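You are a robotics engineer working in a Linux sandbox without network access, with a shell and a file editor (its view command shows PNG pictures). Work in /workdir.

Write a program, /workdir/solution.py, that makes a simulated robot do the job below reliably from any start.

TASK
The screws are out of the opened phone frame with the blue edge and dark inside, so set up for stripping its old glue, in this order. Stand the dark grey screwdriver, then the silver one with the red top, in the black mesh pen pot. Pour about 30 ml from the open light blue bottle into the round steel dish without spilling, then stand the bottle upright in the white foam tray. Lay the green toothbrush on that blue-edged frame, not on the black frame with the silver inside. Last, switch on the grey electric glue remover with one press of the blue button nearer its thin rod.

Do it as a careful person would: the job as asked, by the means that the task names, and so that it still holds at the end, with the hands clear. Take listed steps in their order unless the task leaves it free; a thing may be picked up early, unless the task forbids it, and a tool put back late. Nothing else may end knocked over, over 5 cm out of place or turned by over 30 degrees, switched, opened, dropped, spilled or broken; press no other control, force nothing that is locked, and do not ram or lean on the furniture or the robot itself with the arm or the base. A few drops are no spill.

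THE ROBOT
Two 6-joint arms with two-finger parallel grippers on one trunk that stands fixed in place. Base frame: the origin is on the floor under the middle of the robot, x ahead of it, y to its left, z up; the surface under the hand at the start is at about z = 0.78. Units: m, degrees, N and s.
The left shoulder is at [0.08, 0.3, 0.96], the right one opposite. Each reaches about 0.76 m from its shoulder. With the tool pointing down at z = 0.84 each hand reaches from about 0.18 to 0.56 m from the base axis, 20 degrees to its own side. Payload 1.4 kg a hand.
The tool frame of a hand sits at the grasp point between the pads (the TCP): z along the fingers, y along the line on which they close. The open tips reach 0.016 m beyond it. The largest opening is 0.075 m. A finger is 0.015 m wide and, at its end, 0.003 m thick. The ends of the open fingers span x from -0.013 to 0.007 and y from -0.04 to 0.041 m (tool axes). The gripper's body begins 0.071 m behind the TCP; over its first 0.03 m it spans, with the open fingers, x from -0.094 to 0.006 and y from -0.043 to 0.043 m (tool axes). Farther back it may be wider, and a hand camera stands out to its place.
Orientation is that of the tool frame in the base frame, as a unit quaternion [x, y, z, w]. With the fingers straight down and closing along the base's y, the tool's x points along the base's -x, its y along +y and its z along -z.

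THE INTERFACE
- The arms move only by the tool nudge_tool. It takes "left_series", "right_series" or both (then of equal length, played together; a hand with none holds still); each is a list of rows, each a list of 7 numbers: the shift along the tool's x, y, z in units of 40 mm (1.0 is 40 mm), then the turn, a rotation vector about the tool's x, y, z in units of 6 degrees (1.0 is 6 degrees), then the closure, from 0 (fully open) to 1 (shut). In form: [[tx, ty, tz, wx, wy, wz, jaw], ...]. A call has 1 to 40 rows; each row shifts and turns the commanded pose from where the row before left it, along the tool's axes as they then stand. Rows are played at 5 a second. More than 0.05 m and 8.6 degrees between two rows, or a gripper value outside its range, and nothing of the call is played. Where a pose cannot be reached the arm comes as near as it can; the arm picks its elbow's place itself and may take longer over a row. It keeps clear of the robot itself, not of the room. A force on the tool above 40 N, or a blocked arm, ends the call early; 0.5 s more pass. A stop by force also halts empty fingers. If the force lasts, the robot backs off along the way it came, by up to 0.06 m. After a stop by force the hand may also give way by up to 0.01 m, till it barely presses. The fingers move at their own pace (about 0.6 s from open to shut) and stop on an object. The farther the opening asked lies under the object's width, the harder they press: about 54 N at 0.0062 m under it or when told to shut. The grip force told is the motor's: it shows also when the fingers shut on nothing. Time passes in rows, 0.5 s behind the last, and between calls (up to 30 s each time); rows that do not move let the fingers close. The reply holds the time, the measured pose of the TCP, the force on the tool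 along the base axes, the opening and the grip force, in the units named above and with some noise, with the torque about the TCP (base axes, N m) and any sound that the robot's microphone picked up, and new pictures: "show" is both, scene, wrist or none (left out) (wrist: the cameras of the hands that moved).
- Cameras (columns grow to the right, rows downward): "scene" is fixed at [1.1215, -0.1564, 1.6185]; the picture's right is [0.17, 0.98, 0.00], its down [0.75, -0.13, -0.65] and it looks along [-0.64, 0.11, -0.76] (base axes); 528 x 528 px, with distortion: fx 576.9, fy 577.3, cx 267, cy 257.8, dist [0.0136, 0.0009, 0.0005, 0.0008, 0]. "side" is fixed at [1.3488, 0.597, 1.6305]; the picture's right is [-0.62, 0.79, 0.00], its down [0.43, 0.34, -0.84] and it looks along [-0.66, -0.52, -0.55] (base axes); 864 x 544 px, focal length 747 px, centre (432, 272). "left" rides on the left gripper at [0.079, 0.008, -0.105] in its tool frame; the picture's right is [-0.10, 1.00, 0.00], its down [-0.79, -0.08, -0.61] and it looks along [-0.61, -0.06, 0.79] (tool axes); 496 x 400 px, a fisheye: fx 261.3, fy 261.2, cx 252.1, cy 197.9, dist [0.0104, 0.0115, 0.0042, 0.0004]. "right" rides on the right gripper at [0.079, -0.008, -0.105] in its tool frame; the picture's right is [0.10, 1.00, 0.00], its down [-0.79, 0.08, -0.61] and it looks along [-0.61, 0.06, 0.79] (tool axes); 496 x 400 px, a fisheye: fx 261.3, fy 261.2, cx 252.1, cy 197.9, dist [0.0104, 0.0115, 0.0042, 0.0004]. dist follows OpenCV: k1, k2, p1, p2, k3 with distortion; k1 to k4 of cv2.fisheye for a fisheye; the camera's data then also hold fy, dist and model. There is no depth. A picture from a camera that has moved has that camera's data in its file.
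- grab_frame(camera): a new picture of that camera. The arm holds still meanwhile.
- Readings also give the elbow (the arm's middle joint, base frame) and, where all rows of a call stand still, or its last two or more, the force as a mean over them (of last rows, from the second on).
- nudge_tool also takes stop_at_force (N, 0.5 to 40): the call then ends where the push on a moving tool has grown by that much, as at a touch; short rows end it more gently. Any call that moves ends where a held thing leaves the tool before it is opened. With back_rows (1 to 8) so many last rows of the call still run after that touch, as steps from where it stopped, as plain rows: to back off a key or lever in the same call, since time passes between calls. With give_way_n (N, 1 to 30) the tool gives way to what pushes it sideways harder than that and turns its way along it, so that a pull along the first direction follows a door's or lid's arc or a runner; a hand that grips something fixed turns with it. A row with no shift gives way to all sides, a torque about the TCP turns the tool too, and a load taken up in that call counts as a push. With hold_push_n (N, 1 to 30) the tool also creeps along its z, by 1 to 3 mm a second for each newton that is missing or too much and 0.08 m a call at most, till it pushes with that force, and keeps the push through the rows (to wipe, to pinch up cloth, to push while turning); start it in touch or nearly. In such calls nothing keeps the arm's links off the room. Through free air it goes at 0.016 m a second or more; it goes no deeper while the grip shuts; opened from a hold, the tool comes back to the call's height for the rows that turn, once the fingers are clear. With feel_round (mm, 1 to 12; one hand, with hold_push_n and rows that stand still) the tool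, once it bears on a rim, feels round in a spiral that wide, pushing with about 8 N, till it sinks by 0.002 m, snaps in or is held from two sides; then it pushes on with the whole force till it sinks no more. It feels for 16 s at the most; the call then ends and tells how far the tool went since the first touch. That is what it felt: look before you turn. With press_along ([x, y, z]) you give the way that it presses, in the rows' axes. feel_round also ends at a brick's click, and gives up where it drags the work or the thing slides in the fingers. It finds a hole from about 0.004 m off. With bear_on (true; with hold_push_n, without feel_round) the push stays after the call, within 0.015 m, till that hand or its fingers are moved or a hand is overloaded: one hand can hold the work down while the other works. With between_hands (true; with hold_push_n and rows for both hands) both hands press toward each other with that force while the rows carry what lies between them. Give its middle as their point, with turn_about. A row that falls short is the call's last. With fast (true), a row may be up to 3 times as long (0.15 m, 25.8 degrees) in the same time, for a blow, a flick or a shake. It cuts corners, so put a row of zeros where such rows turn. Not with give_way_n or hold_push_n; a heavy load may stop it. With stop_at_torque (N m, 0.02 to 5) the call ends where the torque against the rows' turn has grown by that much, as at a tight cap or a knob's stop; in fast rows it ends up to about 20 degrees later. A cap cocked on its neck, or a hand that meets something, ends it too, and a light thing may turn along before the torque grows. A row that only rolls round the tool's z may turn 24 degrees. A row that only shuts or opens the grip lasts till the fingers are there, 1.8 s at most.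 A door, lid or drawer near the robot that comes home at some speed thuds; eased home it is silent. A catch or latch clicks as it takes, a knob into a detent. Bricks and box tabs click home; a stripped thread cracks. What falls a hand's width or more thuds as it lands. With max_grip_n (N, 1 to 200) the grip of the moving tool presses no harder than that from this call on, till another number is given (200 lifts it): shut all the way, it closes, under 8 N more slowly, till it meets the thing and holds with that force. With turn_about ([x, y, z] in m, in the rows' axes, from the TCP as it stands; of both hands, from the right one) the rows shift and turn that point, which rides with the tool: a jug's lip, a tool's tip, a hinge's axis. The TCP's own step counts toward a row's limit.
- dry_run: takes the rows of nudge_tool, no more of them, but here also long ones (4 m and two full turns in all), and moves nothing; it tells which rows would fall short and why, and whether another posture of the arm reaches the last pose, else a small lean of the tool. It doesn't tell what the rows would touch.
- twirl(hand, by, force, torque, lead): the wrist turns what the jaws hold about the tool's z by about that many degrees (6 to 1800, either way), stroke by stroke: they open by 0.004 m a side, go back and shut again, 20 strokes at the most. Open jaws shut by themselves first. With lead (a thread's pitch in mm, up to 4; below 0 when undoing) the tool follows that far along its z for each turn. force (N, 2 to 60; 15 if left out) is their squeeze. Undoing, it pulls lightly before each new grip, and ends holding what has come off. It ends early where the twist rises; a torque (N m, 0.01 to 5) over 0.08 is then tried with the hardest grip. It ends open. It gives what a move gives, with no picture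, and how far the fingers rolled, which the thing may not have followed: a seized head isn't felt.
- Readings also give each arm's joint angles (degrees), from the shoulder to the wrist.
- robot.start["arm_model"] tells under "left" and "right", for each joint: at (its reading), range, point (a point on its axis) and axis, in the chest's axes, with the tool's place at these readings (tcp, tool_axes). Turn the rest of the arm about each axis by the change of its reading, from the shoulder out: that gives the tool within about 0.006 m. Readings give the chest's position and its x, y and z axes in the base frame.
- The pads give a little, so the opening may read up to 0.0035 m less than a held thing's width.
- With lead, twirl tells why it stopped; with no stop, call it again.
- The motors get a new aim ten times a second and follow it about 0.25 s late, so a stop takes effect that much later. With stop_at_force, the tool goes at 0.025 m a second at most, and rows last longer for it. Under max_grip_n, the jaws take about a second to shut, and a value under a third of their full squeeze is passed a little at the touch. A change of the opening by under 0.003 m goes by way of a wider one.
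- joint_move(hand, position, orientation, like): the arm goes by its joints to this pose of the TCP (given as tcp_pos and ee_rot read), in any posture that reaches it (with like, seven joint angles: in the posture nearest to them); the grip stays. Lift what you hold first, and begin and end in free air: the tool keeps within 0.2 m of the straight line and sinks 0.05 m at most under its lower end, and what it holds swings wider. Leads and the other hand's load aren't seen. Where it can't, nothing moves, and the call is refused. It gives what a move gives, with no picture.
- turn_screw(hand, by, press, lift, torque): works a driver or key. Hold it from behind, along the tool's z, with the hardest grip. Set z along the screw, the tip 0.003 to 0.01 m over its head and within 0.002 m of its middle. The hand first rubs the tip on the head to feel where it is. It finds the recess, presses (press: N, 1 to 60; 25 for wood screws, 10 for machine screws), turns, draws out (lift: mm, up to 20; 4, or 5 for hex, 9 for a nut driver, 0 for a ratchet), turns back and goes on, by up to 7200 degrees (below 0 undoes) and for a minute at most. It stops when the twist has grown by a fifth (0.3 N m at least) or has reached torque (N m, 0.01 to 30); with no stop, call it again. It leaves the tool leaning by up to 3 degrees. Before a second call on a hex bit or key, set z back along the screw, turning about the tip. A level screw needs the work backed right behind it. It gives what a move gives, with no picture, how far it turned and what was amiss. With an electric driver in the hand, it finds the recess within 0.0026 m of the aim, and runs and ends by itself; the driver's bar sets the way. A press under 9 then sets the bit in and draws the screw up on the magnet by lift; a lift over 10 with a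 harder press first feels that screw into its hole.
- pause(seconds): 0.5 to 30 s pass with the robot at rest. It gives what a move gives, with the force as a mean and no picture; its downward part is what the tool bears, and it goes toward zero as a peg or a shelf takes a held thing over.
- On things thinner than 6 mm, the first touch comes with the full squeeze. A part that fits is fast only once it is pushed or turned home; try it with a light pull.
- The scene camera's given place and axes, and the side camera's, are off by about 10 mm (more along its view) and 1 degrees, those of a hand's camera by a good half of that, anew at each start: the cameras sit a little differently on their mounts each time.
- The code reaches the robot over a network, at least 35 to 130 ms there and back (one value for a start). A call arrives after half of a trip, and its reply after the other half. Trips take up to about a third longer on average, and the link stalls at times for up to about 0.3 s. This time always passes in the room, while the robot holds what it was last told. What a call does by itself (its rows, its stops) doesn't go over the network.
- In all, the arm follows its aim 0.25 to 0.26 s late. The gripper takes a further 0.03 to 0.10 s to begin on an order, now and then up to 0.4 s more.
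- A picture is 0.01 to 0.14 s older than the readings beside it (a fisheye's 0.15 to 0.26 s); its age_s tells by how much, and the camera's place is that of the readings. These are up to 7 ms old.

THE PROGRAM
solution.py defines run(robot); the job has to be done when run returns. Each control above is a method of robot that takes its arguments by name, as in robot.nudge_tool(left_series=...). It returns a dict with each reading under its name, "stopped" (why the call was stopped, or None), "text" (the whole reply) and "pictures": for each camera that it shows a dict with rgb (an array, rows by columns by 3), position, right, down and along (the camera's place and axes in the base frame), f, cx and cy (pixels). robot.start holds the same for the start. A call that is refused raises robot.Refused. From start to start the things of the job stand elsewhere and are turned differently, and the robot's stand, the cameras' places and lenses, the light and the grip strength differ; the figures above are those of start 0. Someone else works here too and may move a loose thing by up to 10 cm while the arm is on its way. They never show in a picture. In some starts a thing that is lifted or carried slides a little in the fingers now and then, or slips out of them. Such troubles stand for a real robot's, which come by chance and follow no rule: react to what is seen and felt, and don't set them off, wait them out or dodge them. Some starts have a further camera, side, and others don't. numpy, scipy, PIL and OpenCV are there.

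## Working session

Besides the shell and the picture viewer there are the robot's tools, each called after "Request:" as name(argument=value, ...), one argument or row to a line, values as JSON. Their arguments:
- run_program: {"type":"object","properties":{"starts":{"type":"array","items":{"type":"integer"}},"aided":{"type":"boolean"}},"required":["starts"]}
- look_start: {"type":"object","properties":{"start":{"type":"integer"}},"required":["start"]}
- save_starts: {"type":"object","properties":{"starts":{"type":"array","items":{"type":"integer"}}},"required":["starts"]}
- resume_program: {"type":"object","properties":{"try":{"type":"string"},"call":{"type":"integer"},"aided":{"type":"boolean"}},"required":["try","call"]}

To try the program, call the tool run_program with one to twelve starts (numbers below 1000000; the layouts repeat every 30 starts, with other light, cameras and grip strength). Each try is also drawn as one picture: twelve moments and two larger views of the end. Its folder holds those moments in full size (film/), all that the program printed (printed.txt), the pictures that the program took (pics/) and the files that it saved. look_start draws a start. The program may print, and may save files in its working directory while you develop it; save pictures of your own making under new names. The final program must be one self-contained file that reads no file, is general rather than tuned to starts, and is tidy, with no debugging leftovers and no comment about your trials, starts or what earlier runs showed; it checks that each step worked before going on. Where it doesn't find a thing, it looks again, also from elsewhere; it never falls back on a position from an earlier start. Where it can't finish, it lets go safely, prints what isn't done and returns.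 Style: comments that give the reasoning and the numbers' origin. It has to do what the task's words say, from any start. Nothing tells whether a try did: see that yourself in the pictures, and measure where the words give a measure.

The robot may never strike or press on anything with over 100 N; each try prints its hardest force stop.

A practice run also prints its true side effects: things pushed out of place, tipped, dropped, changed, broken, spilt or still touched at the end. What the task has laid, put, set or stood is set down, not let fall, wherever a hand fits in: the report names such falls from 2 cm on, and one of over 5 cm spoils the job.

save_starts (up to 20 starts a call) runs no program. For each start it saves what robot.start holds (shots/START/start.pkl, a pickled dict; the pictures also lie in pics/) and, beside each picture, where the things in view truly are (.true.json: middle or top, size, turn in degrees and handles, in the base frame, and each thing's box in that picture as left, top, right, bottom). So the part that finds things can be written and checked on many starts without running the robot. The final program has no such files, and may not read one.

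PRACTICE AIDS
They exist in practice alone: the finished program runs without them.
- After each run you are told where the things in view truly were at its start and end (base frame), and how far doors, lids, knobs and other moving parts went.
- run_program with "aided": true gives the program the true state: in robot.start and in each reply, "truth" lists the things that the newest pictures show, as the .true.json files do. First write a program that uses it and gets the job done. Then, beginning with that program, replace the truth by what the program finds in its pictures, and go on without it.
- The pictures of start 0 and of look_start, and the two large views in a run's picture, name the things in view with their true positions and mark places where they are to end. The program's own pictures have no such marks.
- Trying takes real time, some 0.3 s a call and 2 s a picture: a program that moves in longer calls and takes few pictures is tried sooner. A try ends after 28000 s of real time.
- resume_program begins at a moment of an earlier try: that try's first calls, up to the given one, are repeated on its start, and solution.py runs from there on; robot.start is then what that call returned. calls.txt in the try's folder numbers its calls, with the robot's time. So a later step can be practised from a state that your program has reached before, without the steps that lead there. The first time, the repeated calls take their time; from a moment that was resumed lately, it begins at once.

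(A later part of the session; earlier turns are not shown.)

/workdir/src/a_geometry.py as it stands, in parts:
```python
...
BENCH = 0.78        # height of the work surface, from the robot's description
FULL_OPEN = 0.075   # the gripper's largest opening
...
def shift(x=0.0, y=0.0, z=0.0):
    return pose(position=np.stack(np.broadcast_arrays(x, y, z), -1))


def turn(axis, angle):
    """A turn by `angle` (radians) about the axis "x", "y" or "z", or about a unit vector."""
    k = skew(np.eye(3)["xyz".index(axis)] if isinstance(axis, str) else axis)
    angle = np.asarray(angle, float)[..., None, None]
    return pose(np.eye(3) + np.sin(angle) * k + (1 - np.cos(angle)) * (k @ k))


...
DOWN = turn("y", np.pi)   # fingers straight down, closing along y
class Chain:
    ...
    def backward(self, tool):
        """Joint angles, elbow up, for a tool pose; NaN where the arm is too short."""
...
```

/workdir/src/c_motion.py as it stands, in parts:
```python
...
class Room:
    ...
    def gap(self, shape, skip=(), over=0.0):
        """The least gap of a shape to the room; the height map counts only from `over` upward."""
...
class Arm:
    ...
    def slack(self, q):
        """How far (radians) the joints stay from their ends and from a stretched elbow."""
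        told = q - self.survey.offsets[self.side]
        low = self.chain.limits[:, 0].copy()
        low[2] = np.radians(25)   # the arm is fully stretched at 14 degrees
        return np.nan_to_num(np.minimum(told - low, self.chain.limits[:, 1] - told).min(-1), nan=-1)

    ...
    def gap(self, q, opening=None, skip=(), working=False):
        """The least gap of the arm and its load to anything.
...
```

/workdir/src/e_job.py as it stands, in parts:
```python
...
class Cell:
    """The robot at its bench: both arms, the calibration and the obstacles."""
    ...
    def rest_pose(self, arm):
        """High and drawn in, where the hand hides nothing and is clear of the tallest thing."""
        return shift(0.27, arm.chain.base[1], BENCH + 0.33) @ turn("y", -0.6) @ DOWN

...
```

```bash
cd /workdir; cat src/a_geometry.py src/b_survey.py
```

```text
import itertools

import cv2
import numpy as np
from scipy import ndimage, optimize, sparse
from scipy.sparse.linalg import spsolve
from scipy.spatial.transform import Rotation

BENCH = 0.78        # height of the work surface, from the robot's description
FULL_OPEN = 0.075   # the gripper's largest opening
UP = np.array([0.0, 0.0, 1.0])
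SIDES = ("left", "right")


class Setback(Exception):
    """A step did not work out; the message tells why."""


# ---------------------------------------------------------------------------
# Geometry. A pose is a 4 x 4 matrix; most helpers take whole stacks of them.
# ---------------------------------------------------------------------------

def unit(v):
    v = np.asarray(v, float)
    return v / np.linalg.norm(v, axis=-1, keepdims=True)


def skew(v):
    half = np.zeros(v.shape[:-1] + (3, 3))
    half[..., 1, 0], half[..., 0, 2], half[..., 2, 1] = v[..., 2], v[..., 1], v[..., 0]
    return half - half.swapaxes(-1, -2)


def pose(rotation=np.eye(3), position=np.zeros(3)):
    rotation, position = np.asarray(rotation, float), np.asarray(position, float)
    out = np.zeros(np.broadcast_shapes(rotation.shape[:-2], position.shape[:-1]) + (4, 4))
    out[..., :3, :3], out[..., :3, 3], out[..., 3, 3] = rotation, position, 1
    return out


def shift(x=0.0, y=0.0, z=0.0):
    return pose(position=np.stack(np.broadcast_arrays(x, y, z), -1))


def turn(axis, angle):
    """A turn by `angle` (radians) about the axis "x", "y" or "z", or about a unit vector."""
    k = skew(np.eye(3)["xyz".index(axis)] if isinstance(axis, str) else axis)
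    angle = np.asarray(angle, float)[..., None, None]
    return pose(np.eye(3) + np.sin(angle) * k + (1 - np.cos(angle)) * (k @ k))


def twist(six):
    """The pose for a rotation vector followed by a position."""
    return pose(Rotation.from_rotvec(six[:3]).as_matrix(), six[3:])


def rotvec(frame):
    return Rotation.from_matrix(frame[..., :3, :3]).as_rotvec()


def inverse(frame):
    back = frame[..., :3, :3].swapaxes(-1, -2)
    return pose(back, -(back @ frame[..., :3, 3:])[..., 0])


def apply(frame, points):
    return points @ frame[..., :3, :3].swapaxes(-1, -2) + frame[..., None, :3, 3]


def from_axes(axes, position):
    """The pose with these (rounded) x, y and z axes."""
    u, _, v = np.linalg.svd(np.array(axes, float).T)
    return pose(u @ v, position)


def blend(a, b, part):
    """The pose `part` of the way from a to b, along a straight line and the shortest turn."""
    swing = Rotation.from_rotvec(part * rotvec(inverse(a) @ b)).as_matrix()
    return pose(a[:3, :3] @ swing, a[:3, 3] + part * (b[:3, 3] - a[:3, 3]))


def combinations(*choices):
    """One flat array for each choice; together they list every combination."""
    return [grid.ravel() for grid in np.meshgrid(*choices, indexing="ij")]


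DOWN = turn("y", np.pi)   # fingers straight down, closing along y


class Chain:
    """One arm's kinematics in the base frame, from the robot's own arm model."""

    JOINTS = [0, 1, 3, 4, 5, 6]   # the third of the seven listed joints does not exist on this arm

    def __init__(self, start, side):
        model = start["arm_model"][side]
        chest = from_axes(start["chest axes"], start["chest position"])
        self.at = np.radians(model["at"])[self.JOINTS]
        self.limits = np.radians(model["range"])[self.JOINTS]
        self.points = apply(chest, np.array(model["point"])[self.JOINTS])
        self.axes = unit(np.array(model["axis"])[self.JOINTS]) @ chest[:3, :3].T
        self.home = chest @ from_axes(model["tool_axes"], model["tcp"])
        # The closed-form inverse needs the link sizes. They are read off in a square posture:
        # the arm ahead, the upper arm upright and the hand straight down.
        self.square = np.radians([0, 0, 90, 90, 90, 0])
        points, axes = self.joints(self.square)
        self.tool = self.forward(self.square)
        self.base, self.shoulder = points[0], points[1]
        self.upper, self.fore = points[2] - points[1], points[3] - points[2]
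        self.drop = points[3, 2] - points[4, 2]
        self.wrist = apply(inverse(self.tool), np.array([[*points[5, :2], points[4, 2]]]))[0]
        self.signs = np.sign([axes[0, 2], axes[4, 0], axes[5, 2]])

    def links(self, q):
        """How each link is displaced from the model's posture."""
        out, total = [], np.eye(4)
        for j in range(6):
            step = turn(self.axes[j], q[..., j] - self.at[j])
            step[..., :3, 3] = self.points[j] - step[..., :3, :3] @ self.points[j]
            total = total @ step
            out.append(total)
        return np.stack(out, -3)

    def forward(self, q):
        return self.links(q)[..., 5, :, :] @ self.home

    def joints(self, q):
        """A point on each joint's axis, and the axis."""
        links = self.links(q)
        return (apply(links, self.points[:, None])[..., 0, :],
                (links[..., :3, :3] @ self.axes[..., None])[..., 0])

    def backward(self, tool):
        """Joint angles, elbow up, for a tool pose; NaN where the arm is too short."""
        wrist = apply(tool, self.wrist[None])[..., 0, :] - self.base
        heading = np.arctan2(wrist[..., 1], wrist[..., 0])
        local = turn("z", -heading) @ tool
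        pitch = np.arctan2(local[..., 0, 2], local[..., 2, 2]) % (2 * np.pi)
        yaw = np.arcsin(np.clip(local[..., 1, 2], -1, 1))
        rest = turn("x", -yaw) @ turn("y", np.pi - pitch) @ local @ inverse(self.tool)
        roll = np.arctan2(rest[..., 1, 0], rest[..., 0, 0])
        offset = self.shoulder - self.base
        out = np.hypot(wrist[..., 0], wrist[..., 1]) - offset[0] - self.drop * np.sin(pitch)
        high = wrist[..., 2] - offset[2] - self.drop * np.cos(pitch)
        a, b = np.linalg.norm(self.upper), np.linalg.norm(self.fore)
        with np.errstate(invalid="ignore"):
            bend = np.arccos((out ** 2 + high ** 2 - a * a - b * b) / (2 * a * b))
        lean = np.arctan2(out, high) - np.arctan2(b * np.sin(bend), a + b * np.cos(bend))
        shoulder = lean - np.arctan2(self.upper[0], self.upper[2])
        elbow = lean + bend - np.arctan2(self.fore[0], self.fore[2]) - shoulder
        return self.square + np.stack([heading * self.signs[0], shoulder, elbow,
                                       pitch - np.pi - shoulder - elbow,
                                       yaw * self.signs[1], roll * self.signs[2]], -1)


# ---------------------------------------------------------------------------
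# The hand's shape, in the tool frame
# ---------------------------------------------------------------------------

TIP = 0.016   # how far the fingertips reach beyond the TCP
# A finger is a triangular plate with its straight edge on the camera's side. Sections of it,
# measured in the hand cameras' pictures: z, the x of its slanted edge, its thickness.
FINGER = np.array([[TIP, -0.004, 0.003], [0.004, -0.012, 0.004], [-0.016, -0.026, 0.009],
                   [-0.039, -0.048, 0.017], [-0.052, -0.066, 0.024], [-0.060, -0.094, 0.025]])
FINGER_EDGE = 0.006


def finger_points(opening, sign, count=12):
    """Points on the four long edges of one finger and down the middle of its back."""
    z = np.linspace(TIP, FINGER[-1, 0], count)
    slant, thick = (np.interp(-z, -FINGER[:, 0], FINGER[:, k]) for k in (1, 2))
    edge = np.full(count, FINGER_EDGE)
    lines = [(edge, 0 * z), (slant, 0 * z), (edge, thick), (slant, thick / 2), ((edge + slant) / 2, thick)]
    return np.vstack([np.c_[x, sign * (opening / 2 + y), z] for x, y in lines])


# ---------------------------------------------------------------------------
# Pictures, and the self-calibration that makes all cameras and both arms agree
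# ---------------------------------------------------------------------------

ORANGE = np.array([190.0, 126.0, 66.0])   # the bench's colour, to which all pictures are balanced


class View:
    """One picture with its lens and its pose. The survey keeps `frame` corrected."""

    def __init__(self, camera, picture, tool=None, opening=0.0):
        self.camera, self.lens = camera, picture
        self.told = from_axes([picture[k] for k in ("right", "down", "along")], picture["position"])
        self.frame = self.told
        self.told_tool = self.tool = tool     # the hand's pose, for a hand camera
        self.wobble = np.zeros(6)             # what the arm's error model leaves unexplained
        self.usable = self._usable(opening)
        # Cameras differ in gain and colour cast, so each picture is balanced on the orange bench.
        smooth = cv2.GaussianBlur(picture["rgb"].astype(np.float32), (0, 0), 0.6)
        red, green, blue = np.moveaxis(smooth, -1, 0)
        warm = (red > 70) & (green > 0.45 * red) & (green < 0.82 * red) & (blue < 0.7 * green)
        gain = ORANGE / np.median(smooth[warm], 0) if warm.sum() > 500 else 1
        self.smooth = (smooth * gain).astype(np.float32)
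        red, green, blue = np.moveaxis(np.log((self.smooth + 4) / (ORANGE + 4)), -1, 0)
        self.bench = ((abs(red - green) < 0.11) & (abs(blue - green) < 0.22)
                      & (green > -1.0)).astype(np.float32) * self.usable
        mat = (abs(red - green - 0.45) < 0.2) & (abs(blue - green - 0.85) < 0.25) & (abs(red + 0.6) < 0.45)
        self.ground = np.maximum(self.bench, mat * self.usable)   # with the dark red work mat

    @property
    def eye(self):
        return self.frame[:3, 3]

    def pixels(self, points):
        """Where these points of the base frame lie in the picture."""
        x, y, z = np.moveaxis((points - self.eye) @ self.frame[:3, :3], -1, 0)
        k = self.lens.get("dist", np.zeros(5))
        if self.lens.get("model") == "fisheye":
            r = np.hypot(x, y) + 1e-9
            angle = np.arctan2(r, z)
            scale = angle * np.polyval([*k[3::-1], 1], angle ** 2) / r
            u, v = x * scale, y * scale
        else:
            x, y = x / np.maximum(z, 0.01), y / np.maximum(z, 0.01)
            r2 = x * x + y * y
            scale = np.polyval([k[4], k[1], k[0], 1], r2)
            u = x * scale + 2 * k[2] * x * y + k[3] * (r2 + 2 * x * x)
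            v = y * scale + 2 * k[3] * x * y + k[2] * (r2 + 2 * y * y)
        return np.stack([self.lens["f"] * u + self.lens["cx"],
                         self.lens.get("fy", self.lens["f"]) * v + self.lens["cy"]], -1)

    def sample(self, image, points):
        """The values of a picture-sized array at these points; zero outside the picture."""
        where = self.pixels(points).astype(np.float32)
        where = where.reshape(-1, where.shape[-2], 2)
        values = np.concatenate([cv2.remap(image, where[i:i + 30000], None, cv2.INTER_LINEAR)
                                 for i in range(0, len(where), 30000)])   # OpenCV's size limit
        return values.reshape(points.shape[:-1] + image.shape[2:])

    def _usable(self, opening):
        """1 where the picture shows the room, 0 on its own hand and in the fisheye's dark corners."""
        height, width = self.lens["rgb"].shape[:2]
        usable = np.ones((height, width), np.float32)
        if self.tool is not None:
            parts = [finger_points(opening, sign) for sign in (-1, 1)]
            outlines = [self.pixels(apply(self.tool, part)) for part in parts]
            base = np.vstack(outlines)[:, 1].max() - 0.12 * height   # the body fills the rest below
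            for outline in outlines:
                cv2.fillConvexPoly(usable, cv2.convexHull(outline.astype(np.int32)), 0)
            usable[int(base):] = 0
            rows, columns = np.indices(usable.shape)
            usable[np.hypot(columns - width / 2, rows - height / 2) > 0.57 * width] = 0
            # The camera sits up to some 8 mm off its nominal place, which is about 18 px on the fingers.
            usable = cv2.erode(usable, cv2.getStructuringElement(cv2.MORPH_ELLIPSE, (37, 37)))
        return usable


def plan_grid(xs, ys, z):
    return np.stack(np.broadcast_arrays(xs[:, None], ys[None, :], z), -1)


class Survey:
    """Bundle adjustment of all pictures, with the arms' errors among the unknowns.

    The arms are read 2 to 6 degrees off, but nearly all of that is one fixed offset in each joint.
    Small patches on the bench are matched from picture to picture, and the joint offsets and all
    cameras' mounts are solved for. That brings hands and cameras to agree within 1 to 2 mm.
    """

    # Expected size of each unknown (radians, m), from the robot's description.
    JOINT, HAND_MOUNT, FIXED_MOUNT = [0.05] * 6, [0.008] * 3 + [0.004] * 3, [0.02] * 3 + [0.012] * 3
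    WOBBLE = [0.0025] * 3 + [0.0007] * 3   # play and sag, which the offsets do not explain
    TIPS = np.array([[0.004, -0.0395, TIP], [0.004, 0.0395, TIP]])   # the open fingers' very ends
    HALF = 10                              # a patch has 2 * HALF + 1 cells a side

    def __init__(self, chains):
        self.chains = chains
        self.offsets = {side: np.zeros(6) for side in SIDES}
        self.mounts = {camera: np.zeros(6) for camera in (*SIDES, "scene", "side")}
        self.views = []
        self.marks = np.zeros((0, 3))   # the patches' places
        self.sources = []               # for each: the view that it is cut from, and its ray there
        self.bare = []                  # for each: whether it is a speck on the bare bench
        self.sightings = {}             # (view number, mark number) -> ray in the camera's frame
        self.tips = {}                  # side -> a view of its camera, and the open fingertips' pixels

    def correct(self, side, told):
        """The true pose of a tool that is read at `told`."""
        chain = self.chains[side]
        q = chain.backward(told)
        if np.isnan(q).any():
            return told
        return chain.forward(q + self.offsets[side]) @ inverse(chain.forward(q)) @ told

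    def place(self, view):
        """Set a view's pose from the present calibration."""
        if view.tool is None:
            view.frame = view.told.copy()
        else:
            view.tool = self.correct(view.camera, view.told_tool)
            view.frame = view.tool @ inverse(view.told_tool) @ view.told
        view.frame = view.frame @ twist(self.mounts[view.camera] + view.wobble)
        return view

    def add(self, view):
        """Tie a new picture to the earlier ones and improve the calibration with it."""
        tied = {v for v, _ in self.sightings}
        known = sum(v.camera == view.camera for i, v in enumerate(self.views) if i in tied)
        self.views.append(self.place(view))
        new, old = len(self.views) - 1, len(self.marks)
        if old:
            if known < 4:   # 6 degrees at 0.5 m and a slant are some 8 cm on the bench
                self._match(new, range(old), cell=0.002, reach=40)
                self._solve([30, 15, 8, 4, 2, 2])
            self._match(new, range(old), cell=0.0013, reach=9)
            self._solve([4, 2, 1])
        self._spawn(new)
        for other in range(new):
            self._match(other, range(old, len(self.marks)), cell=0.0013, reach=7)
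        if old:
            self._solve([2, 1, 1])
        return view

    def find_tips(self, views):
        """Find the open fingertips in a hand's pictures; that fixes the camera against its fingers."""
        view = views[0]
        # The fingers are dark in every picture, while the background is bright in at least one.
        brightest = np.max([v.smooth[..., 0] for v in views], 0)
        found = []
        for u, v in view.pixels(apply(view.tool, self.TIPS)).astype(int):
            crop = cv2.resize(brightest[v - 25:v + 35, u - 25:u + 25], None, fx=4, fy=4)
            parts, _ = ndimage.label(crop < (crop.min() + np.percentile(crop, 80)) / 2)
            rows, columns = np.nonzero(parts == np.bincount(parts[-1], minlength=2)[1:].argmax() + 1)
            end = rows < rows.min(initial=0x7fff) + 8
            if not 20 < end.sum() < 300 or rows.min() == 0:   # no slim tip stands out
                return
            found.append([u - 25 + (columns[end].mean() - 1.5) / 4, v - 25 + (rows.min() - 2) / 4])
        self.tips[view.camera] = view, np.array(found)
        self._solve([2, 1, 1])

    def _tip_terms(self):
        """The fingertips' misses and their slopes, as rows of the least-squares problem."""
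        slopes, misses = np.zeros((4 * len(SIDES), 6 * len(self._unknowns()))), np.zeros(4 * len(SIDES))
        for k, side in enumerate(SIDES):
            if side in self.tips:
                view, found = self.tips[side]
                tips = apply(view.frame @ twist(view.wobble) @ inverse(view.frame) @ view.tool, self.TIPS)
                seen = view.pixels(tips)
                misses[4 * k:4 * k + 4] = (seen - found).ravel()
                for i, nudge in enumerate(1e-4 * np.eye(6)):
                    moved = apply(view.frame @ twist(-nudge) @ inverse(view.frame), tips)
                    slopes[4 * k:4 * k + 4, 6 * (2 + k) + i] = (view.pixels(moved) - seen).ravel() / 1e-4
        trust = 2 / (1 + misses ** 2 / 25)   # good to half a pixel, unless something else was found
        return slopes * trust[:, None], misses * trust

    def _patches(self, view, centres, cell, half):
        """Top views round these points; the rectifying makes far-apart viewpoints comparable."""
        steps = cell * np.arange(-half, half + 1)
        patches = view.sample(view.smooth, centres[:, None, None] + plan_grid(steps, steps, 0))
        return [cv2.GaussianBlur(patch, (0, 0), 0.0014 / cell) for patch in patches]

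    @staticmethod
    def _sees(view, points, margin):
        """Whether a square round each point is in plain view, and not too far off or slanted."""
        square = points[:, None] + margin * plan_grid(np.arange(-1, 2), np.arange(-1, 2), 0).reshape(-1, 3)
        line = view.eye - points
        steep = line[:, 2] > 0.42 * np.linalg.norm(line, axis=1)
        return steep & (view.sample(view.usable, square).min(1) > 0.5)

    def _match(self, number, marks, cell, reach):
        view, marks = self.views[number], np.array(marks, int)
        if len(marks):
            marks = marks[self._sees(view, self.marks[marks], 0.012)]
        for m in marks:
            source, ray = self.sources[m]
            self.sightings.pop((number, m), None)
            line = source.frame[:3, :3] @ ray
            centre = source.eye + line * (self.marks[m, 2] - source.eye[2]) / line[2]
            patch = self._patches(source, centre[None], cell, self.HALF)[0]
            window = self._patches(view, self.marks[m][None], cell, self.HALF + reach)[0]
            score = cv2.matchTemplate(window, patch, cv2.TM_CCOEFF_NORMED)
            i, j = np.unravel_index(score.argmax(), score.shape)
            if score[i, j] < 0.8 or min(i, j) == 0 or max(i, j) == 2 * reach:
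                continue
            fine = [(a - c) / (2 * (a + c - 2 * b) - 1e-9)
                    for a, b, c in (score[i - 1:i + 2, j], score[i, j - 1:j + 2])]
            found = self.marks[m] + cell * np.array([i + fine[0] - reach, j + fine[1] - reach, 0])
            self.sightings[number, m] = unit((found - view.eye) @ view.frame[:3, :3])

    def _spawn(self, number):
        """Make new marks from the corners in this view that no mark accounts for yet."""
        view, cell = self.views[number], 0.002
        xs, ys = np.arange(0.05, 0.9, cell), np.arange(-0.85, 0.85, cell)
        grid = plan_grid(xs, ys, BENCH + 0.004)
        top = cv2.GaussianBlur(view.sample(view.smooth, grid), (0, 0), 0.8)
        bench = view.sample(view.bench, grid)
        free = self._sees(view, grid[::2, ::2].reshape(-1, 3), 0.016).reshape(grid[::2, ::2].shape[:2])
        free = cv2.resize(free.astype(np.uint8), bench.shape[::-1], interpolation=cv2.INTER_NEAREST)
        free &= cv2.blur(bench, (61, 61)) > 0.15   # on the bench, not on the floor beside it
        for v, m in self.sightings:
            if v == number:
                x, y, _ = self.marks[m]
                cv2.circle(free, (int((y - ys[0]) / cell), int((x - xs[0]) / cell)), 8, 0, -1)
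        corners = cv2.goodFeaturesToTrack(top.mean(2), 150 if number == 0 else 50, 0.01, 8,
                                          mask=free, blockSize=5)
        for j, i in ([] if corners is None else corners[:, 0].astype(int)):
            ray = unit((grid[i, j] - view.eye) @ view.frame[:3, :3])
            self.sightings[number, len(self.marks)] = ray
            self.marks = np.vstack([self.marks, grid[i, j]])
            self.sources.append((view, ray))
            self.bare.append(bench[max(i - 6, 0):i + 7, max(j - 6, 0):j + 7].mean() > 0.85)

    def _unknowns(self):
        """All calibration vectors, each with its expected size."""
        return ([(self.offsets[side], self.JOINT) for side in SIDES]
                + [(mount, self.HAND_MOUNT if camera in SIDES else self.FIXED_MOUNT)
                   for camera, mount in self.mounts.items()]
                + [(view.wobble, self.WOBBLE if view.camera in SIDES else [1e-6] * 6) for view in self.views])

    def _view_slopes(self):
        """How each view turns and shifts, in the base frame, with each unknown."""
        slopes = sparse.lil_matrix((6 * len(self.views), 6 * len(self._unknowns())))
        for i, view in enumerate(self.views):
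            rows, own = slice(6 * i, 6 * i + 6), np.kron(np.eye(2), view.frame[:3, :3])
            blocks = {2 + list(self.mounts).index(view.camera): own, 2 + len(self.mounts) + i: own}
            if view.camera in SIDES:
                chain = self.chains[view.camera]
                points, axes = chain.joints(np.nan_to_num(chain.backward(view.tool)))
                blocks[SIDES.index(view.camera)] = np.c_[axes, np.cross(axes, view.eye - points)].T
            for k, block in blocks.items():
                slopes[rows, 6 * k:6 * k + 6] = block
        return slopes.tocsr()

    def _solve(self, tolerances):
        """Gauss-Newton steps. Each discounts the sightings that miss by more than its tolerance (px)."""
        vi, mi = np.array(list(self.sightings)).T
        rays = np.array(list(self.sightings.values()))
        across = unit(np.cross(rays, [0, 1, 0]))
        focal = np.array([view.lens["f"] for view in self.views])[vi, None, None]
        across = np.stack([across, np.cross(rays, across)], 1) * focal
        columns = np.c_[6 * vi[:, None] + np.arange(6), 6 * len(self.views) + 3 * mi[:, None] + np.arange(3)]
        where = np.repeat(np.arange(2 * len(vi)), 9), np.repeat(columns, 2, 0).ravel()
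        unknowns, bare = self._unknowns(), np.array(self.bare)
        for tolerance in tolerances:
            frames = np.array([view.frame for view in self.views])[vi]
            line = self.marks[mi] - frames[:, :3, 3]
            far = np.linalg.norm(line, axis=1)[:, None]
            slope = across @ frames[:, :3, :3].swapaxes(1, 2) / far[..., None]
            miss = (slope @ line[..., None])[..., 0]
            slope -= miss[..., None] * (line / far ** 2)[:, None]
            weight = 1 / tolerance / (1 + (miss ** 2).sum(1) / tolerance ** 2)
            entries = np.concatenate([slope @ skew(line), -slope, slope], 2) * weight[:, None, None]
            jacobian = sparse.csr_matrix((entries.ravel(), where),
                                         (2 * len(vi), 6 * len(self.views) + self.marks.size))
            jacobian = jacobian @ sparse.block_diag([self._view_slopes(), sparse.eye(self.marks.size)])
            tip_slopes, tip_misses = self._tip_terms()
            tip_slopes = np.pad(tip_slopes, ((0, 0), (0, self.marks.size)))
            jacobian = sparse.vstack([jacobian, sparse.csr_matrix(tip_slopes)])
            misses = np.r_[(miss * weight[:, None]).ravel(), tip_misses]
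            # Specks lie on the bench itself; other marks mostly on flat things, some higher.
            rise = self.marks[:, 2] - BENCH - np.where(bare, 0.0005, 0.006)
            spread = np.hypot(np.where(bare, 0.002, 0.01), 1.5 * rise)
            stiffness = np.r_[np.concatenate([size for _, size in unknowns]),
                              np.c_[np.full((len(rise), 2), 0.3), spread].ravel()] ** -2
            away = np.r_[np.concatenate([value for value, _ in unknowns]),
                         np.c_[np.zeros((len(rise), 2)), rise].ravel()]
            step = -spsolve((jacobian.T @ jacobian + sparse.diags(stiffness)).tocsc(),
                            jacobian.T @ misses + stiffness * away)
            for k, (value, _) in enumerate(unknowns):
                value += step[6 * k:6 * k + 6]
            self.marks += step[6 * len(unknowns):].reshape(-1, 3)
            for view in self.views:
                self.place(view)
        self.agreeing = np.bincount(vi[np.linalg.norm(miss, axis=1) < 1.5], minlength=len(self.views))
```

```bash
cd /workdir; cat src/c_motion.py src/e_job.py src/z_dev.py src/z_exp.py
```

```text
# ---------------------------------------------------------------------------
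# What the arms must keep clear of
# ---------------------------------------------------------------------------

def balls(points, radius):
    """Rows of x, y, z and radius: the form in which all moving shapes are checked."""
    points = np.asarray(points, float)
    return np.concatenate([points, np.broadcast_to(radius, points.shape[:-1])[..., None]], -1)


def carried(frame, shape):
    """A shape of balls given in a frame, in the base frame."""
    return balls(apply(frame, shape[:, :3]), shape[:, 3])


def gap_between(a, b):
    """The least gap between two shapes (or stacks of shapes) of balls."""
    apart = np.linalg.norm(a[..., :, None, :3] - b[..., None, :, :3], axis=-1)
    return (apart - a[..., :, None, 3] - b[..., None, :, 3]).min((-1, -2))


def gap_to_tube(shape, centre, radius, height, wall):
    """The least gap to an upright tube on the bench; a wall as thick as the radius makes it solid."""
    aside = abs(np.linalg.norm(shape[..., :2] - centre[:2], axis=-1) - (radius - wall / 2)) - wall / 2
    above = shape[..., 2] - BENCH - height
    outside = np.hypot(np.maximum(aside, 0), np.maximum(above, 0))
    return (outside + np.minimum(np.maximum(aside, above), 0) - shape[..., 3]).min(-1)


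class Room:
    """A cautious height map of the bench, plus the tall things of the job as exact shapes."""

    CELL = 0.008
    FLAT, TALLEST = 0.025, 0.26   # phones and tools lying down; a spray can
    # The beam that carries the arms (corners, measured in the pictures).
    BEAM = np.array([[-0.14, -0.455, 0.70], [0.125, 0.455, 0.85]])

    def __init__(self):
        self.xs, self.ys = np.arange(-0.1, 1.0, self.CELL), np.arange(-0.95, 0.95, self.CELL)
        self.zs = np.arange(0, self.TALLEST + 0.1, self.CELL)
        self.tubes = {}   # name -> centre, radius, height, wall
        self.set_heights(np.full((len(self.xs), len(self.ys)), self.TALLEST))

    def carve(self, views):
        """Wherever a camera sees the bench or its mat through a point, that point is free."""
        levels = self.zs[self.zs < self.TALLEST]
        grid = plan_grid(self.xs, self.ys, BENCH)
        hull, votes = np.full(grid.shape[:2], self.TALLEST), np.zeros(grid.shape[:2], int)
        for view in views:
            ground = cv2.erode(view.ground, np.ones((3, 3)))
            free = np.array([view.sample(ground, grid + z * UP) > 0.9 for z in levels])
            hull = np.minimum(hull, np.where(free.any(0), levels[free.argmax(0)], self.TALLEST))
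            votes += free[0]
        # Beside the bench no bench is seen either, but nothing stands there.
        top = np.zeros(votes.shape, np.uint8)
        seen = cv2.erode((votes >= 2).astype(np.uint8), np.ones((3, 3)))
        cv2.fillConvexPoly(top, cv2.convexHull(cv2.findNonZero(seen)), 1)
        hull = ndimage.grey_opening(hull * top, 3)
        # Over a flat thing the carving leaves a tent, which rises no steeper than the cameras look
        # down. Only what is steeper or higher than that counts as tall.
        inward = ndimage.distance_transform_edt(hull > 0, sampling=self.CELL)
        tall = ndimage.binary_dilation(hull > np.minimum(0.045 + inward, 0.12), iterations=5)
        self.set_heights(np.where(tall, hull, np.minimum(hull, self.FLAT)))

    def set_heights(self, heights):
        self.heights = heights
        solid = self.zs <= heights[..., None]
        self.distance = ndimage.distance_transform_edt(~solid, sampling=self.CELL).astype(np.float32)

    def note_tube(self, name, centre, radius, height, wall):
        """Keep an exact shape for this thing, in place of its coarse outline in the height map."""
        self.tubes[name] = centre, radius, height, wall
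        near = np.hypot(self.xs[:, None] - centre[0], self.ys - centre[1]) < radius + 0.03
        if self.heights[near].max(initial=0) > self.FLAT:
            self.set_heights(np.where(near, np.minimum(self.heights, self.FLAT), self.heights))

    def gap(self, shape, skip=(), over=0.0):
        """The least gap of a shape to the room; the height map counts only from `over` upward."""
        cells = (shape[..., :3] - [self.xs[0], self.ys[0], BENCH - over]) / self.CELL
        gaps = [ndimage.map_coordinates(self.distance, np.moveaxis(cells, -1, 0), order=1, mode="nearest"),
                np.linalg.norm(shape[..., :3] - np.clip(shape[..., :3], *self.BEAM), axis=-1)]
        gaps = [(gap - shape[..., 3]).min(-1) for gap in gaps]
        gaps += [gap_to_tube(shape, *tube) for name, tube in self.tubes.items() if name not in skip]
        return np.min(gaps, 0)


# ---------------------------------------------------------------------------
# One arm: its moves are planned in true poses and sent in the poses that it reads
# ---------------------------------------------------------------------------

# The gripper's body, its motors, and the camera on its stalk (tool frame).
HAND = np.vstack([balls(np.stack(combinations([-0.082, -0.044, -0.006], [-0.032, 0, 0.032], -0.08), 1), 0.017),
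                  [[-0.044, 0, -0.115, 0.035], [-0.044, 0, -0.165, 0.04], [-0.085, 0, -0.105, 0.02],
                   [0.035, 0, -0.118, 0.012], [0.083, 0, -0.112, 0.026]]])
STEADY, GENTLE = (0.03, 7.0), (0.012, 3.0)   # paces: metres and degrees in a row


class Arm:
    def __init__(self, robot, side, survey, room):
        self.robot, self.side, self.survey, self.room = robot, side, survey, room
        self.chain, self.reply = survey.chains[side], robot.start
        self.other = None
        self.aim = self.told             # the commanded pose, which the rows add up from
        self.opening = self.width        # the commanded opening
        self.load = np.zeros((0, 4))     # the shape of what it holds (tool frame)
        self.random = np.random.default_rng(0)

    # -- readings

    @property
    def told(self):
        return pose(Rotation.from_quat(self.reply[self.side + "_ee_rot"]).as_matrix(),
                    self.reply[self.side + "_tcp_pos"])

    @property
    def tool(self):
        return self.survey.correct(self.side, self.told)

    @property
    def q(self):
        return np.radians(self.reply[self.side + "_joint angles"])[Chain.JOINTS] + self.survey.offsets[self.side]

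    @property
    def width(self):
        return self.reply[self.side + "_grip_width"]

    def look(self):
        """A picture from this hand, once it is at rest (the pictures are up to 0.26 s old)."""
        self.send([self.aim], show="wrist")
        picture = self.reply["pictures"][self.side]
        return self.survey.place(View(self.side, picture, self.told, self.width))

    # -- checks on postures; q may be a whole stack of them

    def slack(self, q):
        """How far (radians) the joints stay from their ends and from a stretched elbow."""
        told = q - self.survey.offsets[self.side]
        low = self.chain.limits[:, 0].copy()
        low[2] = np.radians(25)   # the arm is fully stretched at 14 degrees
        return np.nan_to_num(np.minimum(told - low, self.chain.limits[:, 1] - told).min(-1), nan=-1)

    def limbs(self, q):
        """Balls along the upper arm and the forearm, and for the wrist's motor."""
        points, _ = self.chain.joints(q)
        wrist = apply(self.chain.forward(q), self.chain.wrist[None])[..., 0, :]
        part = np.linspace(0, 1, 5)[:, None]
        runs = [points[..., k, None, :] * (1 - part) + points[..., k + 1, None, :] * part for k in (1, 2)]
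        return balls(np.concatenate([*runs, (wrist + 1.7 * (points[..., 4, :] - wrist))[..., None, :]], -2), 0.04)

    def fingers(self, opening):
        return balls(np.vstack([finger_points(opening, sign, 7) for sign in (-1, 1)]), 0.0)

    def gap(self, q, opening=None, skip=(), working=False):
        """The least gap of the arm and its load to anything.

        When `working`, the fingers and the load may come down among flat things (up to 4 cm).
        """
        tool, limbs = self.chain.forward(q), self.limbs(q)
        hand = carried(tool, HAND)
        slim = carried(tool, np.vstack([self.fingers(self.width if opening is None else opening), self.load]))
        others = np.vstack([self.other.limbs(self.other.q), carried(self.other.tool, HAND),
                            carried(self.other.tool, np.array([[0, 0, -0.02, 0.05]]))])
        outer = np.concatenate([hand[..., -5:, :], slim[..., ::9, :]], -2)
        return np.min([self.room.gap(np.concatenate([hand, limbs[..., 4:, :]], -2)),
                       self.room.gap(slim, skip, 0.04 if working else 0.0),
                       gap_between(outer, limbs[..., :9, :]),
                       gap_between(np.concatenate([outer, limbs[..., 4:, :]], -2), others) - 0.02], 0)

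    def rate(self, tools, opening=None, skip=()):
        """For each run of tool poses (n, steps, 4, 4): its joints' slack and its least gap."""
        q = self.chain.backward(tools)
        slack, gap = self.slack(q).min(-1), np.full(len(q), -1.0)
        possible = np.flatnonzero(slack > 0.03)
        for i in range(0, len(possible), 200):
            part = possible[i:i + 200]
            gap[part] = self.gap(q[part], opening, skip, working=True).min(-1)
        return slack, gap

    # -- moves

    def send(self, aims, **options):
        """Play one row for each of these commanded poses."""
        closure = float(np.clip(1 - self.opening / FULL_OPEN, 0, 1))
        for i in range(0, len(aims), 40):
            rows = []
            for aim in aims[i:i + 40]:
                step, self.aim = inverse(self.aim) @ aim, aim
                rows.append([*(step[:3, 3] / 0.04).tolist(), *(np.degrees(rotvec(step)) / 6).tolist(), closure])
            self.reply = self.robot.nudge_tool(**{self.side + "_series": rows}, **options)
            if self.reply["stopped"]:
                self.aim = self.told
                raise Setback(f"the {self.side} arm was stopped: {self.reply['stopped']}")

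    def drive(self, postures, pace=STEADY, **options):
        """Go through these true postures, in rows no longer than the pace."""
        told = np.vstack([self.chain.backward(self.aim), postures - self.survey.offsets[self.side]])
        told[0] = np.where(np.isnan(told[0]), told[1], told[0])
        dense = np.vstack([np.linspace(a, b, 2 + int(abs(b - a).max() / 0.02))[1:] for a, b in zip(told, told[1:])])
        dense = np.vstack([told[0], dense])
        tools = self.chain.forward(dense)
        steps = inverse(tools[:-1]) @ tools[1:]
        effort = np.max([np.linalg.norm(steps[:, :3, 3], axis=1) / pace[0],
                         np.degrees(np.linalg.norm(rotvec(steps), axis=1)) / pace[1],
                         np.degrees(abs(np.diff(dense, axis=0)).max(1)) / (1.5 * pace[1])], 0)
        effort = np.r_[0, np.cumsum(effort + 1e-9)]
        marks = np.linspace(0, effort[-1], int(np.ceil(effort[-1])) + 1)[1:]
        self.send(self.chain.forward(np.stack([np.interp(marks, effort, joint) for joint in dense.T], 1)), **options)

    def line(self, goal, pace=STEADY, **options):
        """Go straight to a true pose."""
        start = self.tool
        postures = self.chain.backward(np.array([blend(start, goal, part) for part in np.linspace(0, 1, 9)[1:]]))
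        if self.slack(postures[-1]) < -0.02 or np.isnan(postures).any():
            raise Setback(f"the {self.side} arm cannot follow its path")
        self.drive(postures, pace, **options)

    def settle(self, goal, within=0.001):
        """The soft joints stop some millimetres short; aim beyond the goal until the hand is there."""
        wanted = self.chain.backward(goal)
        for _ in range(6):
            if np.linalg.norm(self.tool[:3, 3] - goal[:3, 3]) < within:
                break
            missing = wanted - self.chain.backward(self.tool)
            self.drive([self.chain.backward(self.aim) + self.survey.offsets[self.side] + missing], GENTLE)

    def travel(self, goal, pace=STEADY):
        """Go to a true pose by a path of postures that keeps clear of everything."""
        start, end = self.q, self.chain.backward(goal)
        if self.slack(end) < 0:
            raise Setback(f"the {self.side} arm cannot reach its goal")
        ends = self.gap(np.array([start, end]))

        def clear(a, b):
            run = np.linspace(a, b, 3 + int(abs(b - a).max() / 0.04))
            at = self.chain.forward(run)[:, :3, 3]
            # 3 cm all round, except that it may leave and arrive at a tighter spot.
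            wanted = np.min([ends[k] - 0.004 + 0.2 * np.linalg.norm(at - tool[:3, 3], axis=1)
                             for k, tool in enumerate((self.tool, goal))], 0)
            return (self.gap(run) >= np.minimum(wanted, 0.03)).all()

        # A roadmap of postures: above both ends, then scattered ones, until a way is found.
        nodes, reached = [start], {0: [start]}
        lifted = [self.chain.backward(shift(z=rise) @ tool) for tool in (self.tool, goal) for rise in (0.05, 0.11)]
        nodes += [q for q in lifted if self.slack(q) > 0] + [end]
        last, tried = len(nodes) - 1, set()
        for _ in range(25):
            for _ in range(4):
                for j, i in itertools.product([last, *range(len(nodes))], list(reached)):
                    if j not in reached and last not in reached and (i, j) not in tried:
                        tried.add((i, j))
                        if clear(nodes[i], nodes[j]):
                            reached[j] = reached[i] + [nodes[j]]
            if last in reached:
                return self.drive(np.array(reached[last][1:]), pace)
            more = (start + self.random.random((60, 1)) * (end - start)
                    + self.random.normal(0, 0.3, (60, 6)) - [0, 0.25, 0, 0.15, 0, 0])
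            more = more[self.slack(more) > 0.05]
            nodes += list(more[self.gap(more) > 0.04][:3])
        raise Setback(f"the {self.side} arm finds no clear path")

    def grip(self, opening, **options):
        self.opening = opening
        self.send([self.aim], **options)


# ---------------------------------------------------------------------------
# The job
# ---------------------------------------------------------------------------

class Cell:
    """The robot at its bench: both arms, the calibration and the obstacles."""

    def __init__(self, robot):
        self.robot, self.room = robot, Room()
        self.survey = Survey({side: Chain(robot.start, side) for side in SIDES})
        self.arms = {side: Arm(robot, side, self.survey, self.room) for side in SIDES}
        self.arms["left"].other, self.arms["right"].other = self.arms["right"], self.arms["left"]
        self.fixed = [camera for camera in ("scene", "side") if camera in robot.start["pictures"]]

    def overview(self):
        """New pictures from the fixed cameras."""
        return [self.survey.place(View(camera, self.robot.grab_frame(camera=camera)["pictures"][camera]))
                for camera in self.fixed]

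    def rest_pose(self, arm):
        """High and drawn in, where the hand hides nothing and is clear of the tallest thing."""
        return shift(0.27, arm.chain.base[1], BENCH + 0.33) @ turn("y", -0.6) @ DOWN

    def park(self, arm):
        if np.linalg.norm((arm.tool - self.rest_pose(arm))[:3, 3]) > 0.03:
            arm.travel(self.rest_pose(arm))

    def rise(self, arm):
        """Leave the start posture. Nothing is known of the bench yet, so the way is upward."""
        inward = -np.sign(arm.chain.base[1])
        arm.line(shift(y=0.006 * inward, z=0.03) @ arm.tool, GENTLE)
        arm.grip(0.0)   # shut fingers are 2 cm slimmer on each side
        arm.line(shift(y=0.015 * inward, z=0.07) @ arm.tool)
        arm.line(self.rest_pose(arm))

    def look_round(self, arm, count):
        """Take pictures of the bench from postures as unlike each other as possible."""
        survey = self.survey
        mine = [view for view in survey.views if view.camera == arm.side]
        tried = [np.nan_to_num(arm.chain.backward(view.tool)) for view in mine]
        size = 1500
        tools = (shift(*arm.chain.base[:2]) @ turn("z", arm.random.uniform(-1.3, 1.3, size))
                 @ shift(x=arm.random.uniform(0.25, 0.55, size), z=BENCH + arm.random.uniform(0.14, 0.33, size))
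                 @ turn("y", -arm.random.uniform(-0.1, 0.7, size)) @ turn("x", arm.random.uniform(-0.45, 0.45, size))
                 @ DOWN @ turn("z", arm.random.uniform(-1.6, 1.6, size)))
        q = arm.chain.backward(tools)
        good = arm.slack(q) > 0.12
        good[good] = arm.gap(q[good], FULL_OPEN) > 0.035
        tools, q = tools[good], q[good]
        # How many of the marks near this arm each picture would show, within 0.45 m and 45 degrees.
        marks = survey.marks[np.linalg.norm(survey.marks - arm.chain.base, axis=1) < 0.72]
        lines = apply(inverse(tools @ inverse(mine[0].tool) @ mine[0].frame), marks)
        far = np.linalg.norm(lines, axis=-1)
        shown = ((far < 0.45) & (lines[..., 2] > 0.7 * far) & (lines[..., 1] < 0)).sum(1)
        good = shown >= np.percentile(shown, 60)
        tools, q, chosen = tools[good], q[good], []
        for _ in range(count):
            unlike = np.linalg.norm((q[:, None] - np.array(tried)) * [1.3, 1.3, 1, 1, 1.3, 0.7], axis=-1).min(1)
            chosen.append(unlike.argmax())
            tried.append(q[chosen[-1]])
        arm.opening = FULL_OPEN
        while chosen:
            nearest = min(chosen, key=lambda k: abs(q[k] - arm.q).max())
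            chosen.remove(nearest)
            arm.travel(tools[nearest])
            survey.add(arm.look())

    def get_bearings(self):
        """Calibrate the cameras and the arms, and map the obstacles."""
        pictures = self.robot.start["pictures"]
        for arm in self.arms.values():
            self.rise(arm)
        for view in self.overview():
            self.survey.add(view)
        for side, arm in self.arms.items():
            told = pose(Rotation.from_quat(self.robot.start[side + "_ee_rot"]).as_matrix(),
                        self.robot.start[side + "_tcp_pos"])
            self.survey.add(View(side, pictures[side], told, self.robot.start[side + "_grip_width"]))
        for side, arm in self.arms.items():
            self.look_round(arm, 4)             # above everything that could stand there
            self.room.carve(self.survey.views)
            self.look_round(arm, 3)             # lower, now that the obstacles are known
            self.survey.find_tips([view for view in self.survey.views if view.camera == side][1:])
            self.park(arm)
        self.room.carve(self.survey.views)

import pickle, time, traceback
class Rec:
    def __init__(s,robot): s.robot=robot;s.start=robot.start;s.Refused=robot.Refused;s.log=[('start',{},robot.start)]
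    def __getattr__(s,n):
        def f(**k):
            r=getattr(s.robot,n)(**k);s.log.append((n,k,r));return r
        return f
    def save(s): pickle.dump(s.log,open('log.pkl','wb'))
np.set_printoptions(suppress=True,precision=2,linewidth=200)
F=open('out.txt','w')
def P(*a): print(*a,file=F,flush=True)
def run(robot):
    robot=Rec(robot)
    try: exp(robot)
    except Exception: P(traceback.format_exc()); print('EXC')
    finally: robot.save()
def dump(c):
    pickle.dump([(v.camera,v.lens,v.told_tool,v.tool,v.frame,v.usable) for v in c.survey.views],open('views.pkl','wb'));np.save('h.npy',c.room.heights)
def exp(robot):
    t=time.time();c=Cell(robot);c.get_bearings();S=c.survey;dump(c)
    P(time.time()-t,S.agreeing,S._tip_terms()[1]);d=np.radians
    if robot.start['left_tcp_pos'][0]<.3: return
    for s in SIDES:
        a=c.arms[s]
        # a bare spot
        g=plan_grid(c.room.xs,c.room.ys,BENCH);free=ndimage.distance_transform_edt(np.max([v.sample(v.bench,g) for v in S.views[:2]],0)*(c.room.heights==0)>.5)
        pts=g[free>2.9];az=np.arctan2(pts[:,1]-a.chain.base[1],pts[:,0]-.06)
        for tilt in (0,25):
            Ts=pose(position=pts)@turn('z',az)@turn('y',-d(tilt))@DOWN@shift(z=-TIP)
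            sl,gp=a.rate(np.stack([Ts,shift(z=.06)@Ts],1),0.0)
            ok=np.flatnonzero((sl>.1)&(gp>.02))
            if not len(ok): continue
            T=Ts[ok[len(ok)*(1 if tilt==0 else 3)//4]];a.grip(0)
            a.travel(shift(z=.06)@T);P(s,tilt,T[:3,3])
            def rep(tag,G): P(tag,'err mm',(a.tool-G)[:3,3]*1e3,'lag',np.degrees(a.chain.backward(a.aim)-a.chain.backward(a.told)),'F',a.reply[s+'_ft_force'])
            rep('arrive',shift(z=.06)@T)
            z0=a.tool[2,3];S.add(a.look());P('recal dz',(a.tool[2,3]-z0)*1e3)
            G=shift(z=.015)@T;a.line(G,GENTLE);rep('line',G)
            for k in range(4):
                a.drive([a.chain.backward(a.aim)+S.offsets[s]+a.chain.backward(G)-a.chain.backward(a.tool)],GENTLE);rep('settle',G)
            o=[]
            for k in range(11):
                a.send([shift(z=-.0025)@a.aim]);o.append((round(float((a.tool-T)[2,3]*1e3),1),a.reply[s+'_ft_force'][2]))
            P('  down',o);rep('end',T)
            a.line(shift(z=.06)@T)
        c.park(a)
```

```bash
cd /workdir; cat > t_dbg.py <<'E'
import pickle,sys,numpy as np
sys.path.insert(0,'.')
src=''.join(open(f'src/{n}').read() for n in ['a_geometry.py','b_survey.py','c_motion.py','e_job.py'])
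exec(src)
np.set_printoptions(suppress=True,precision=3,linewidth=200)
for s in range(30):
    st=pickle.load(open(f'shots/{s}/start.pkl','rb'))
    print(s,st['left_tcp_pos'],st['right_tcp_pos'],st['right_joint angles'])
class R: start=pickle.load(open(f'shots/19/start.pkl','rb'))
c=Cell(R);arm=c.arms['left']
size=1500
tools = (shift(*arm.chain.base[:2]) @ turn("z", arm.random.uniform(-1.3, 1.3, size))
         @ shift(x=arm.random.uniform(0.25, 0.55, size), z=BENCH + arm.random.uniform(0.14, 0.33, size))
         @ turn("y", -arm.random.uniform(-0.1, 0.7, size)) @ turn("x", arm.random.uniform(-0.45, 0.45, size))
         @ DOWN @ turn("z", arm.random.uniform(-1.6, 1.6, size)))
q=arm.chain.backward(tools);g=arm.slack(q)>.12
print(g.sum(),np.sort(tools[g,2,3])[-10:],np.sort(arm.gap(q[g],FULL_OPEN))[-10:])
print(np.degrees(arm.chain.backward(c.rest_pose(arm))),np.degrees(arm.chain.limits))
E
python3 t_dbg.py
```

```text
0 [0.3981, 0.3025, 0.8847] [0.3937, -0.2971, 0.8841] [0.3, 26.8, 0.0, 93.4, 60.5, 89.6, -0.2]
1 [0.3974, 0.2973, 0.8856] [0.3976, -0.2991, 0.8844] [0.3, 26.7, 0.0, 93.4, 59.7, 90.2, -0.2]
2 [0.394, 0.3007, 0.8909] [0.3978, -0.3, 0.8844] [0.2, 26.7, 0.0, 93.4, 59.7, 90.4, -0.3]
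3 [0.3972, 0.3011, 0.8854] [0.399, -0.3001, 0.8845] [0.2, 26.7, 0.0, 93.3, 59.5, 90.4, -0.2]
4 [0.3981, 0.2973, 0.8847] [0.3961, -0.3003, 0.884] [0.2, 26.8, 0.0, 93.4, 60.0, 90.4, -0.2]
5 [0.3979, 0.2995, 0.8851] [0.3963, -0.2992, 0.884] [0.3, 26.9, 0.0, 93.3, 60.0, 90.3, -0.3]
6 [0.3985, 0.3025, 0.8855] [0.3965, -0.3008, 0.8842] [-0.3, 26.7, 0.0, 93.4, 59.9, 89.6, -0.3]
7 [0.3968, 0.3001, 0.8855] [0.398, -0.3, 0.8846] [0.2, 26.7, 0.0, 93.3, 59.7, 90.5, -0.2]
8 [0.3982, 0.2992, 0.8853] [0.3943, -0.2994, 0.8845] [0.3, 26.8, 0.0, 93.4, 60.5, 90.4, -0.2]
9 [0.3974, 0.3026, 0.8861] [0.3991, -0.3029, 0.8845] [-0.3, 26.8, 0.0, 93.2, 59.5, 90.4, -0.3]
10 [0.3978, 0.2969, 0.8855] [0.397, -0.2997, 0.8842] [0.3, 26.8, 0.0, 93.4, 59.8, 90.4, -0.2]
11 [0.3944, 0.2992, 0.8899] [0.3976, -0.3001, 0.882] [0.2, 27.0, 0.0, 93.5, 59.5, 90.4, -0.2]
12 [0.3986, 0.3027, 0.8857] [0.3075, -0.3006, 0.8849] [-0.3, 7.8, 0.0, 118.3, 53.3, 89.7, -0.3]
13 [0.3976, 0.3004, 0.8845] [0.4968, -0.301, 0.8748] [-0.2, 52.2, 0.0, 53.2, 74.7, 89.6, -0.3]
14 [0.3994, 0.2998, 0.8853] [0.3984, -0.2975, 0.8845] [0.3, 26.7, 0.0, 93.3, 59.6, 89.7, -0.2]
15 [0.2489, 0.3139, 0.8801] [0.2489, -0.3121, 0.8798] [0.0, -51.2, 0.0, 163.2, 27.1, 90.2, -15.7]
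16 [0.3964, 0.2987, 0.8866] [0.3964, -0.2997, 0.8844] [0.3, 26.7, 0.0, 93.4, 59.9, 90.3, -0.3]
17 [0.3976, 0.3026, 0.8844] [0.4966, -0.3012, 0.873] [-0.3, 52.3, 0.0, 53.4, 74.4, 89.6, -0.3]
18 [0.3935, 0.2994, 0.8912] [0.3969, -0.2996, 0.8846] [0.3, 26.7, 0.0, 93.4, 59.9, 90.4, -0.2]
19 [0.3993, 0.2998, 0.8852] [0.3997, -0.2998, 0.8849] [0.3, 26.8, 0.0, 93.1, 59.5, 90.4, -0.3]
20 [0.3974, 0.2998, 0.8851] [0.3973, -0.303, 0.8843] [-0.3, 26.8, 0.0, 93.3, 59.9, 90.5, -0.2]
21 [0.3973, 0.2995, 0.8851] [0.4955, -0.299, 0.8738] [0.0, 52.3, 0.0, 53.2, 74.8, 89.6, -0.3]
22 [0.3975, 0.2994, 0.8864] [0.3986, -0.3011, 0.8844] [-0.3, 26.8, 0.0, 93.2, 59.7, 89.6, -0.3]
23 [0.3994, 0.3007, 0.8852] [0.3088, -0.2999, 0.8846] [-0.2, 7.9, 0.0, 118.2, 53.1, 89.6, -0.2]
24 [0.3966, 0.2999, 0.8853] [0.394, -0.2997, 0.8845] [0.2, 26.9, 0.0, 93.3, 60.6, 90.4, -0.2]
25 [0.397, 0.2994, 0.8849] [0.397, -0.3004, 0.8839] [-0.3, 26.8, 0.0, 93.3, 59.9, 89.6, -0.3]
26 [0.3984, 0.2994, 0.8862] [0.3941, -0.3006, 0.8846] [-0.2, 26.8, 0.0, 93.3, 60.5, 89.6, -0.3]
27 [0.3969, 0.2976, 0.885] [0.3957, -0.3006, 0.8843] [-0.3, 26.8, 0.0, 93.3, 60.2, 89.6, -0.3]
28 [0.3969, 0.3007, 0.8849] [0.3064, -0.2981, 0.8844] [0.3, 8.0, 0.0, 118.3, 53.5, 89.7, -0.3]
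29 [0.3975, 0.2978, 0.8849] [0.3967, -0.2995, 0.8843] [0.3, 26.7, 0.0, 93.4, 59.8, 90.4, -0.3]
891 [1.106 1.107 1.108 1.108 1.109 1.11  1.11  1.11  1.11  1.11 ] [0.027 0.027 0.027 0.028 0.028 0.029 0.03  0.031 0.031 0.032]
[ -0.012 -27.175  97.701  75.096  89.993  -0.009] [[-148.  173.]
 [ -88.  118.]
 [   2.  175.]
 [ -88.   88.]
 [   2.  178.]
 [-118.  118.]]
```

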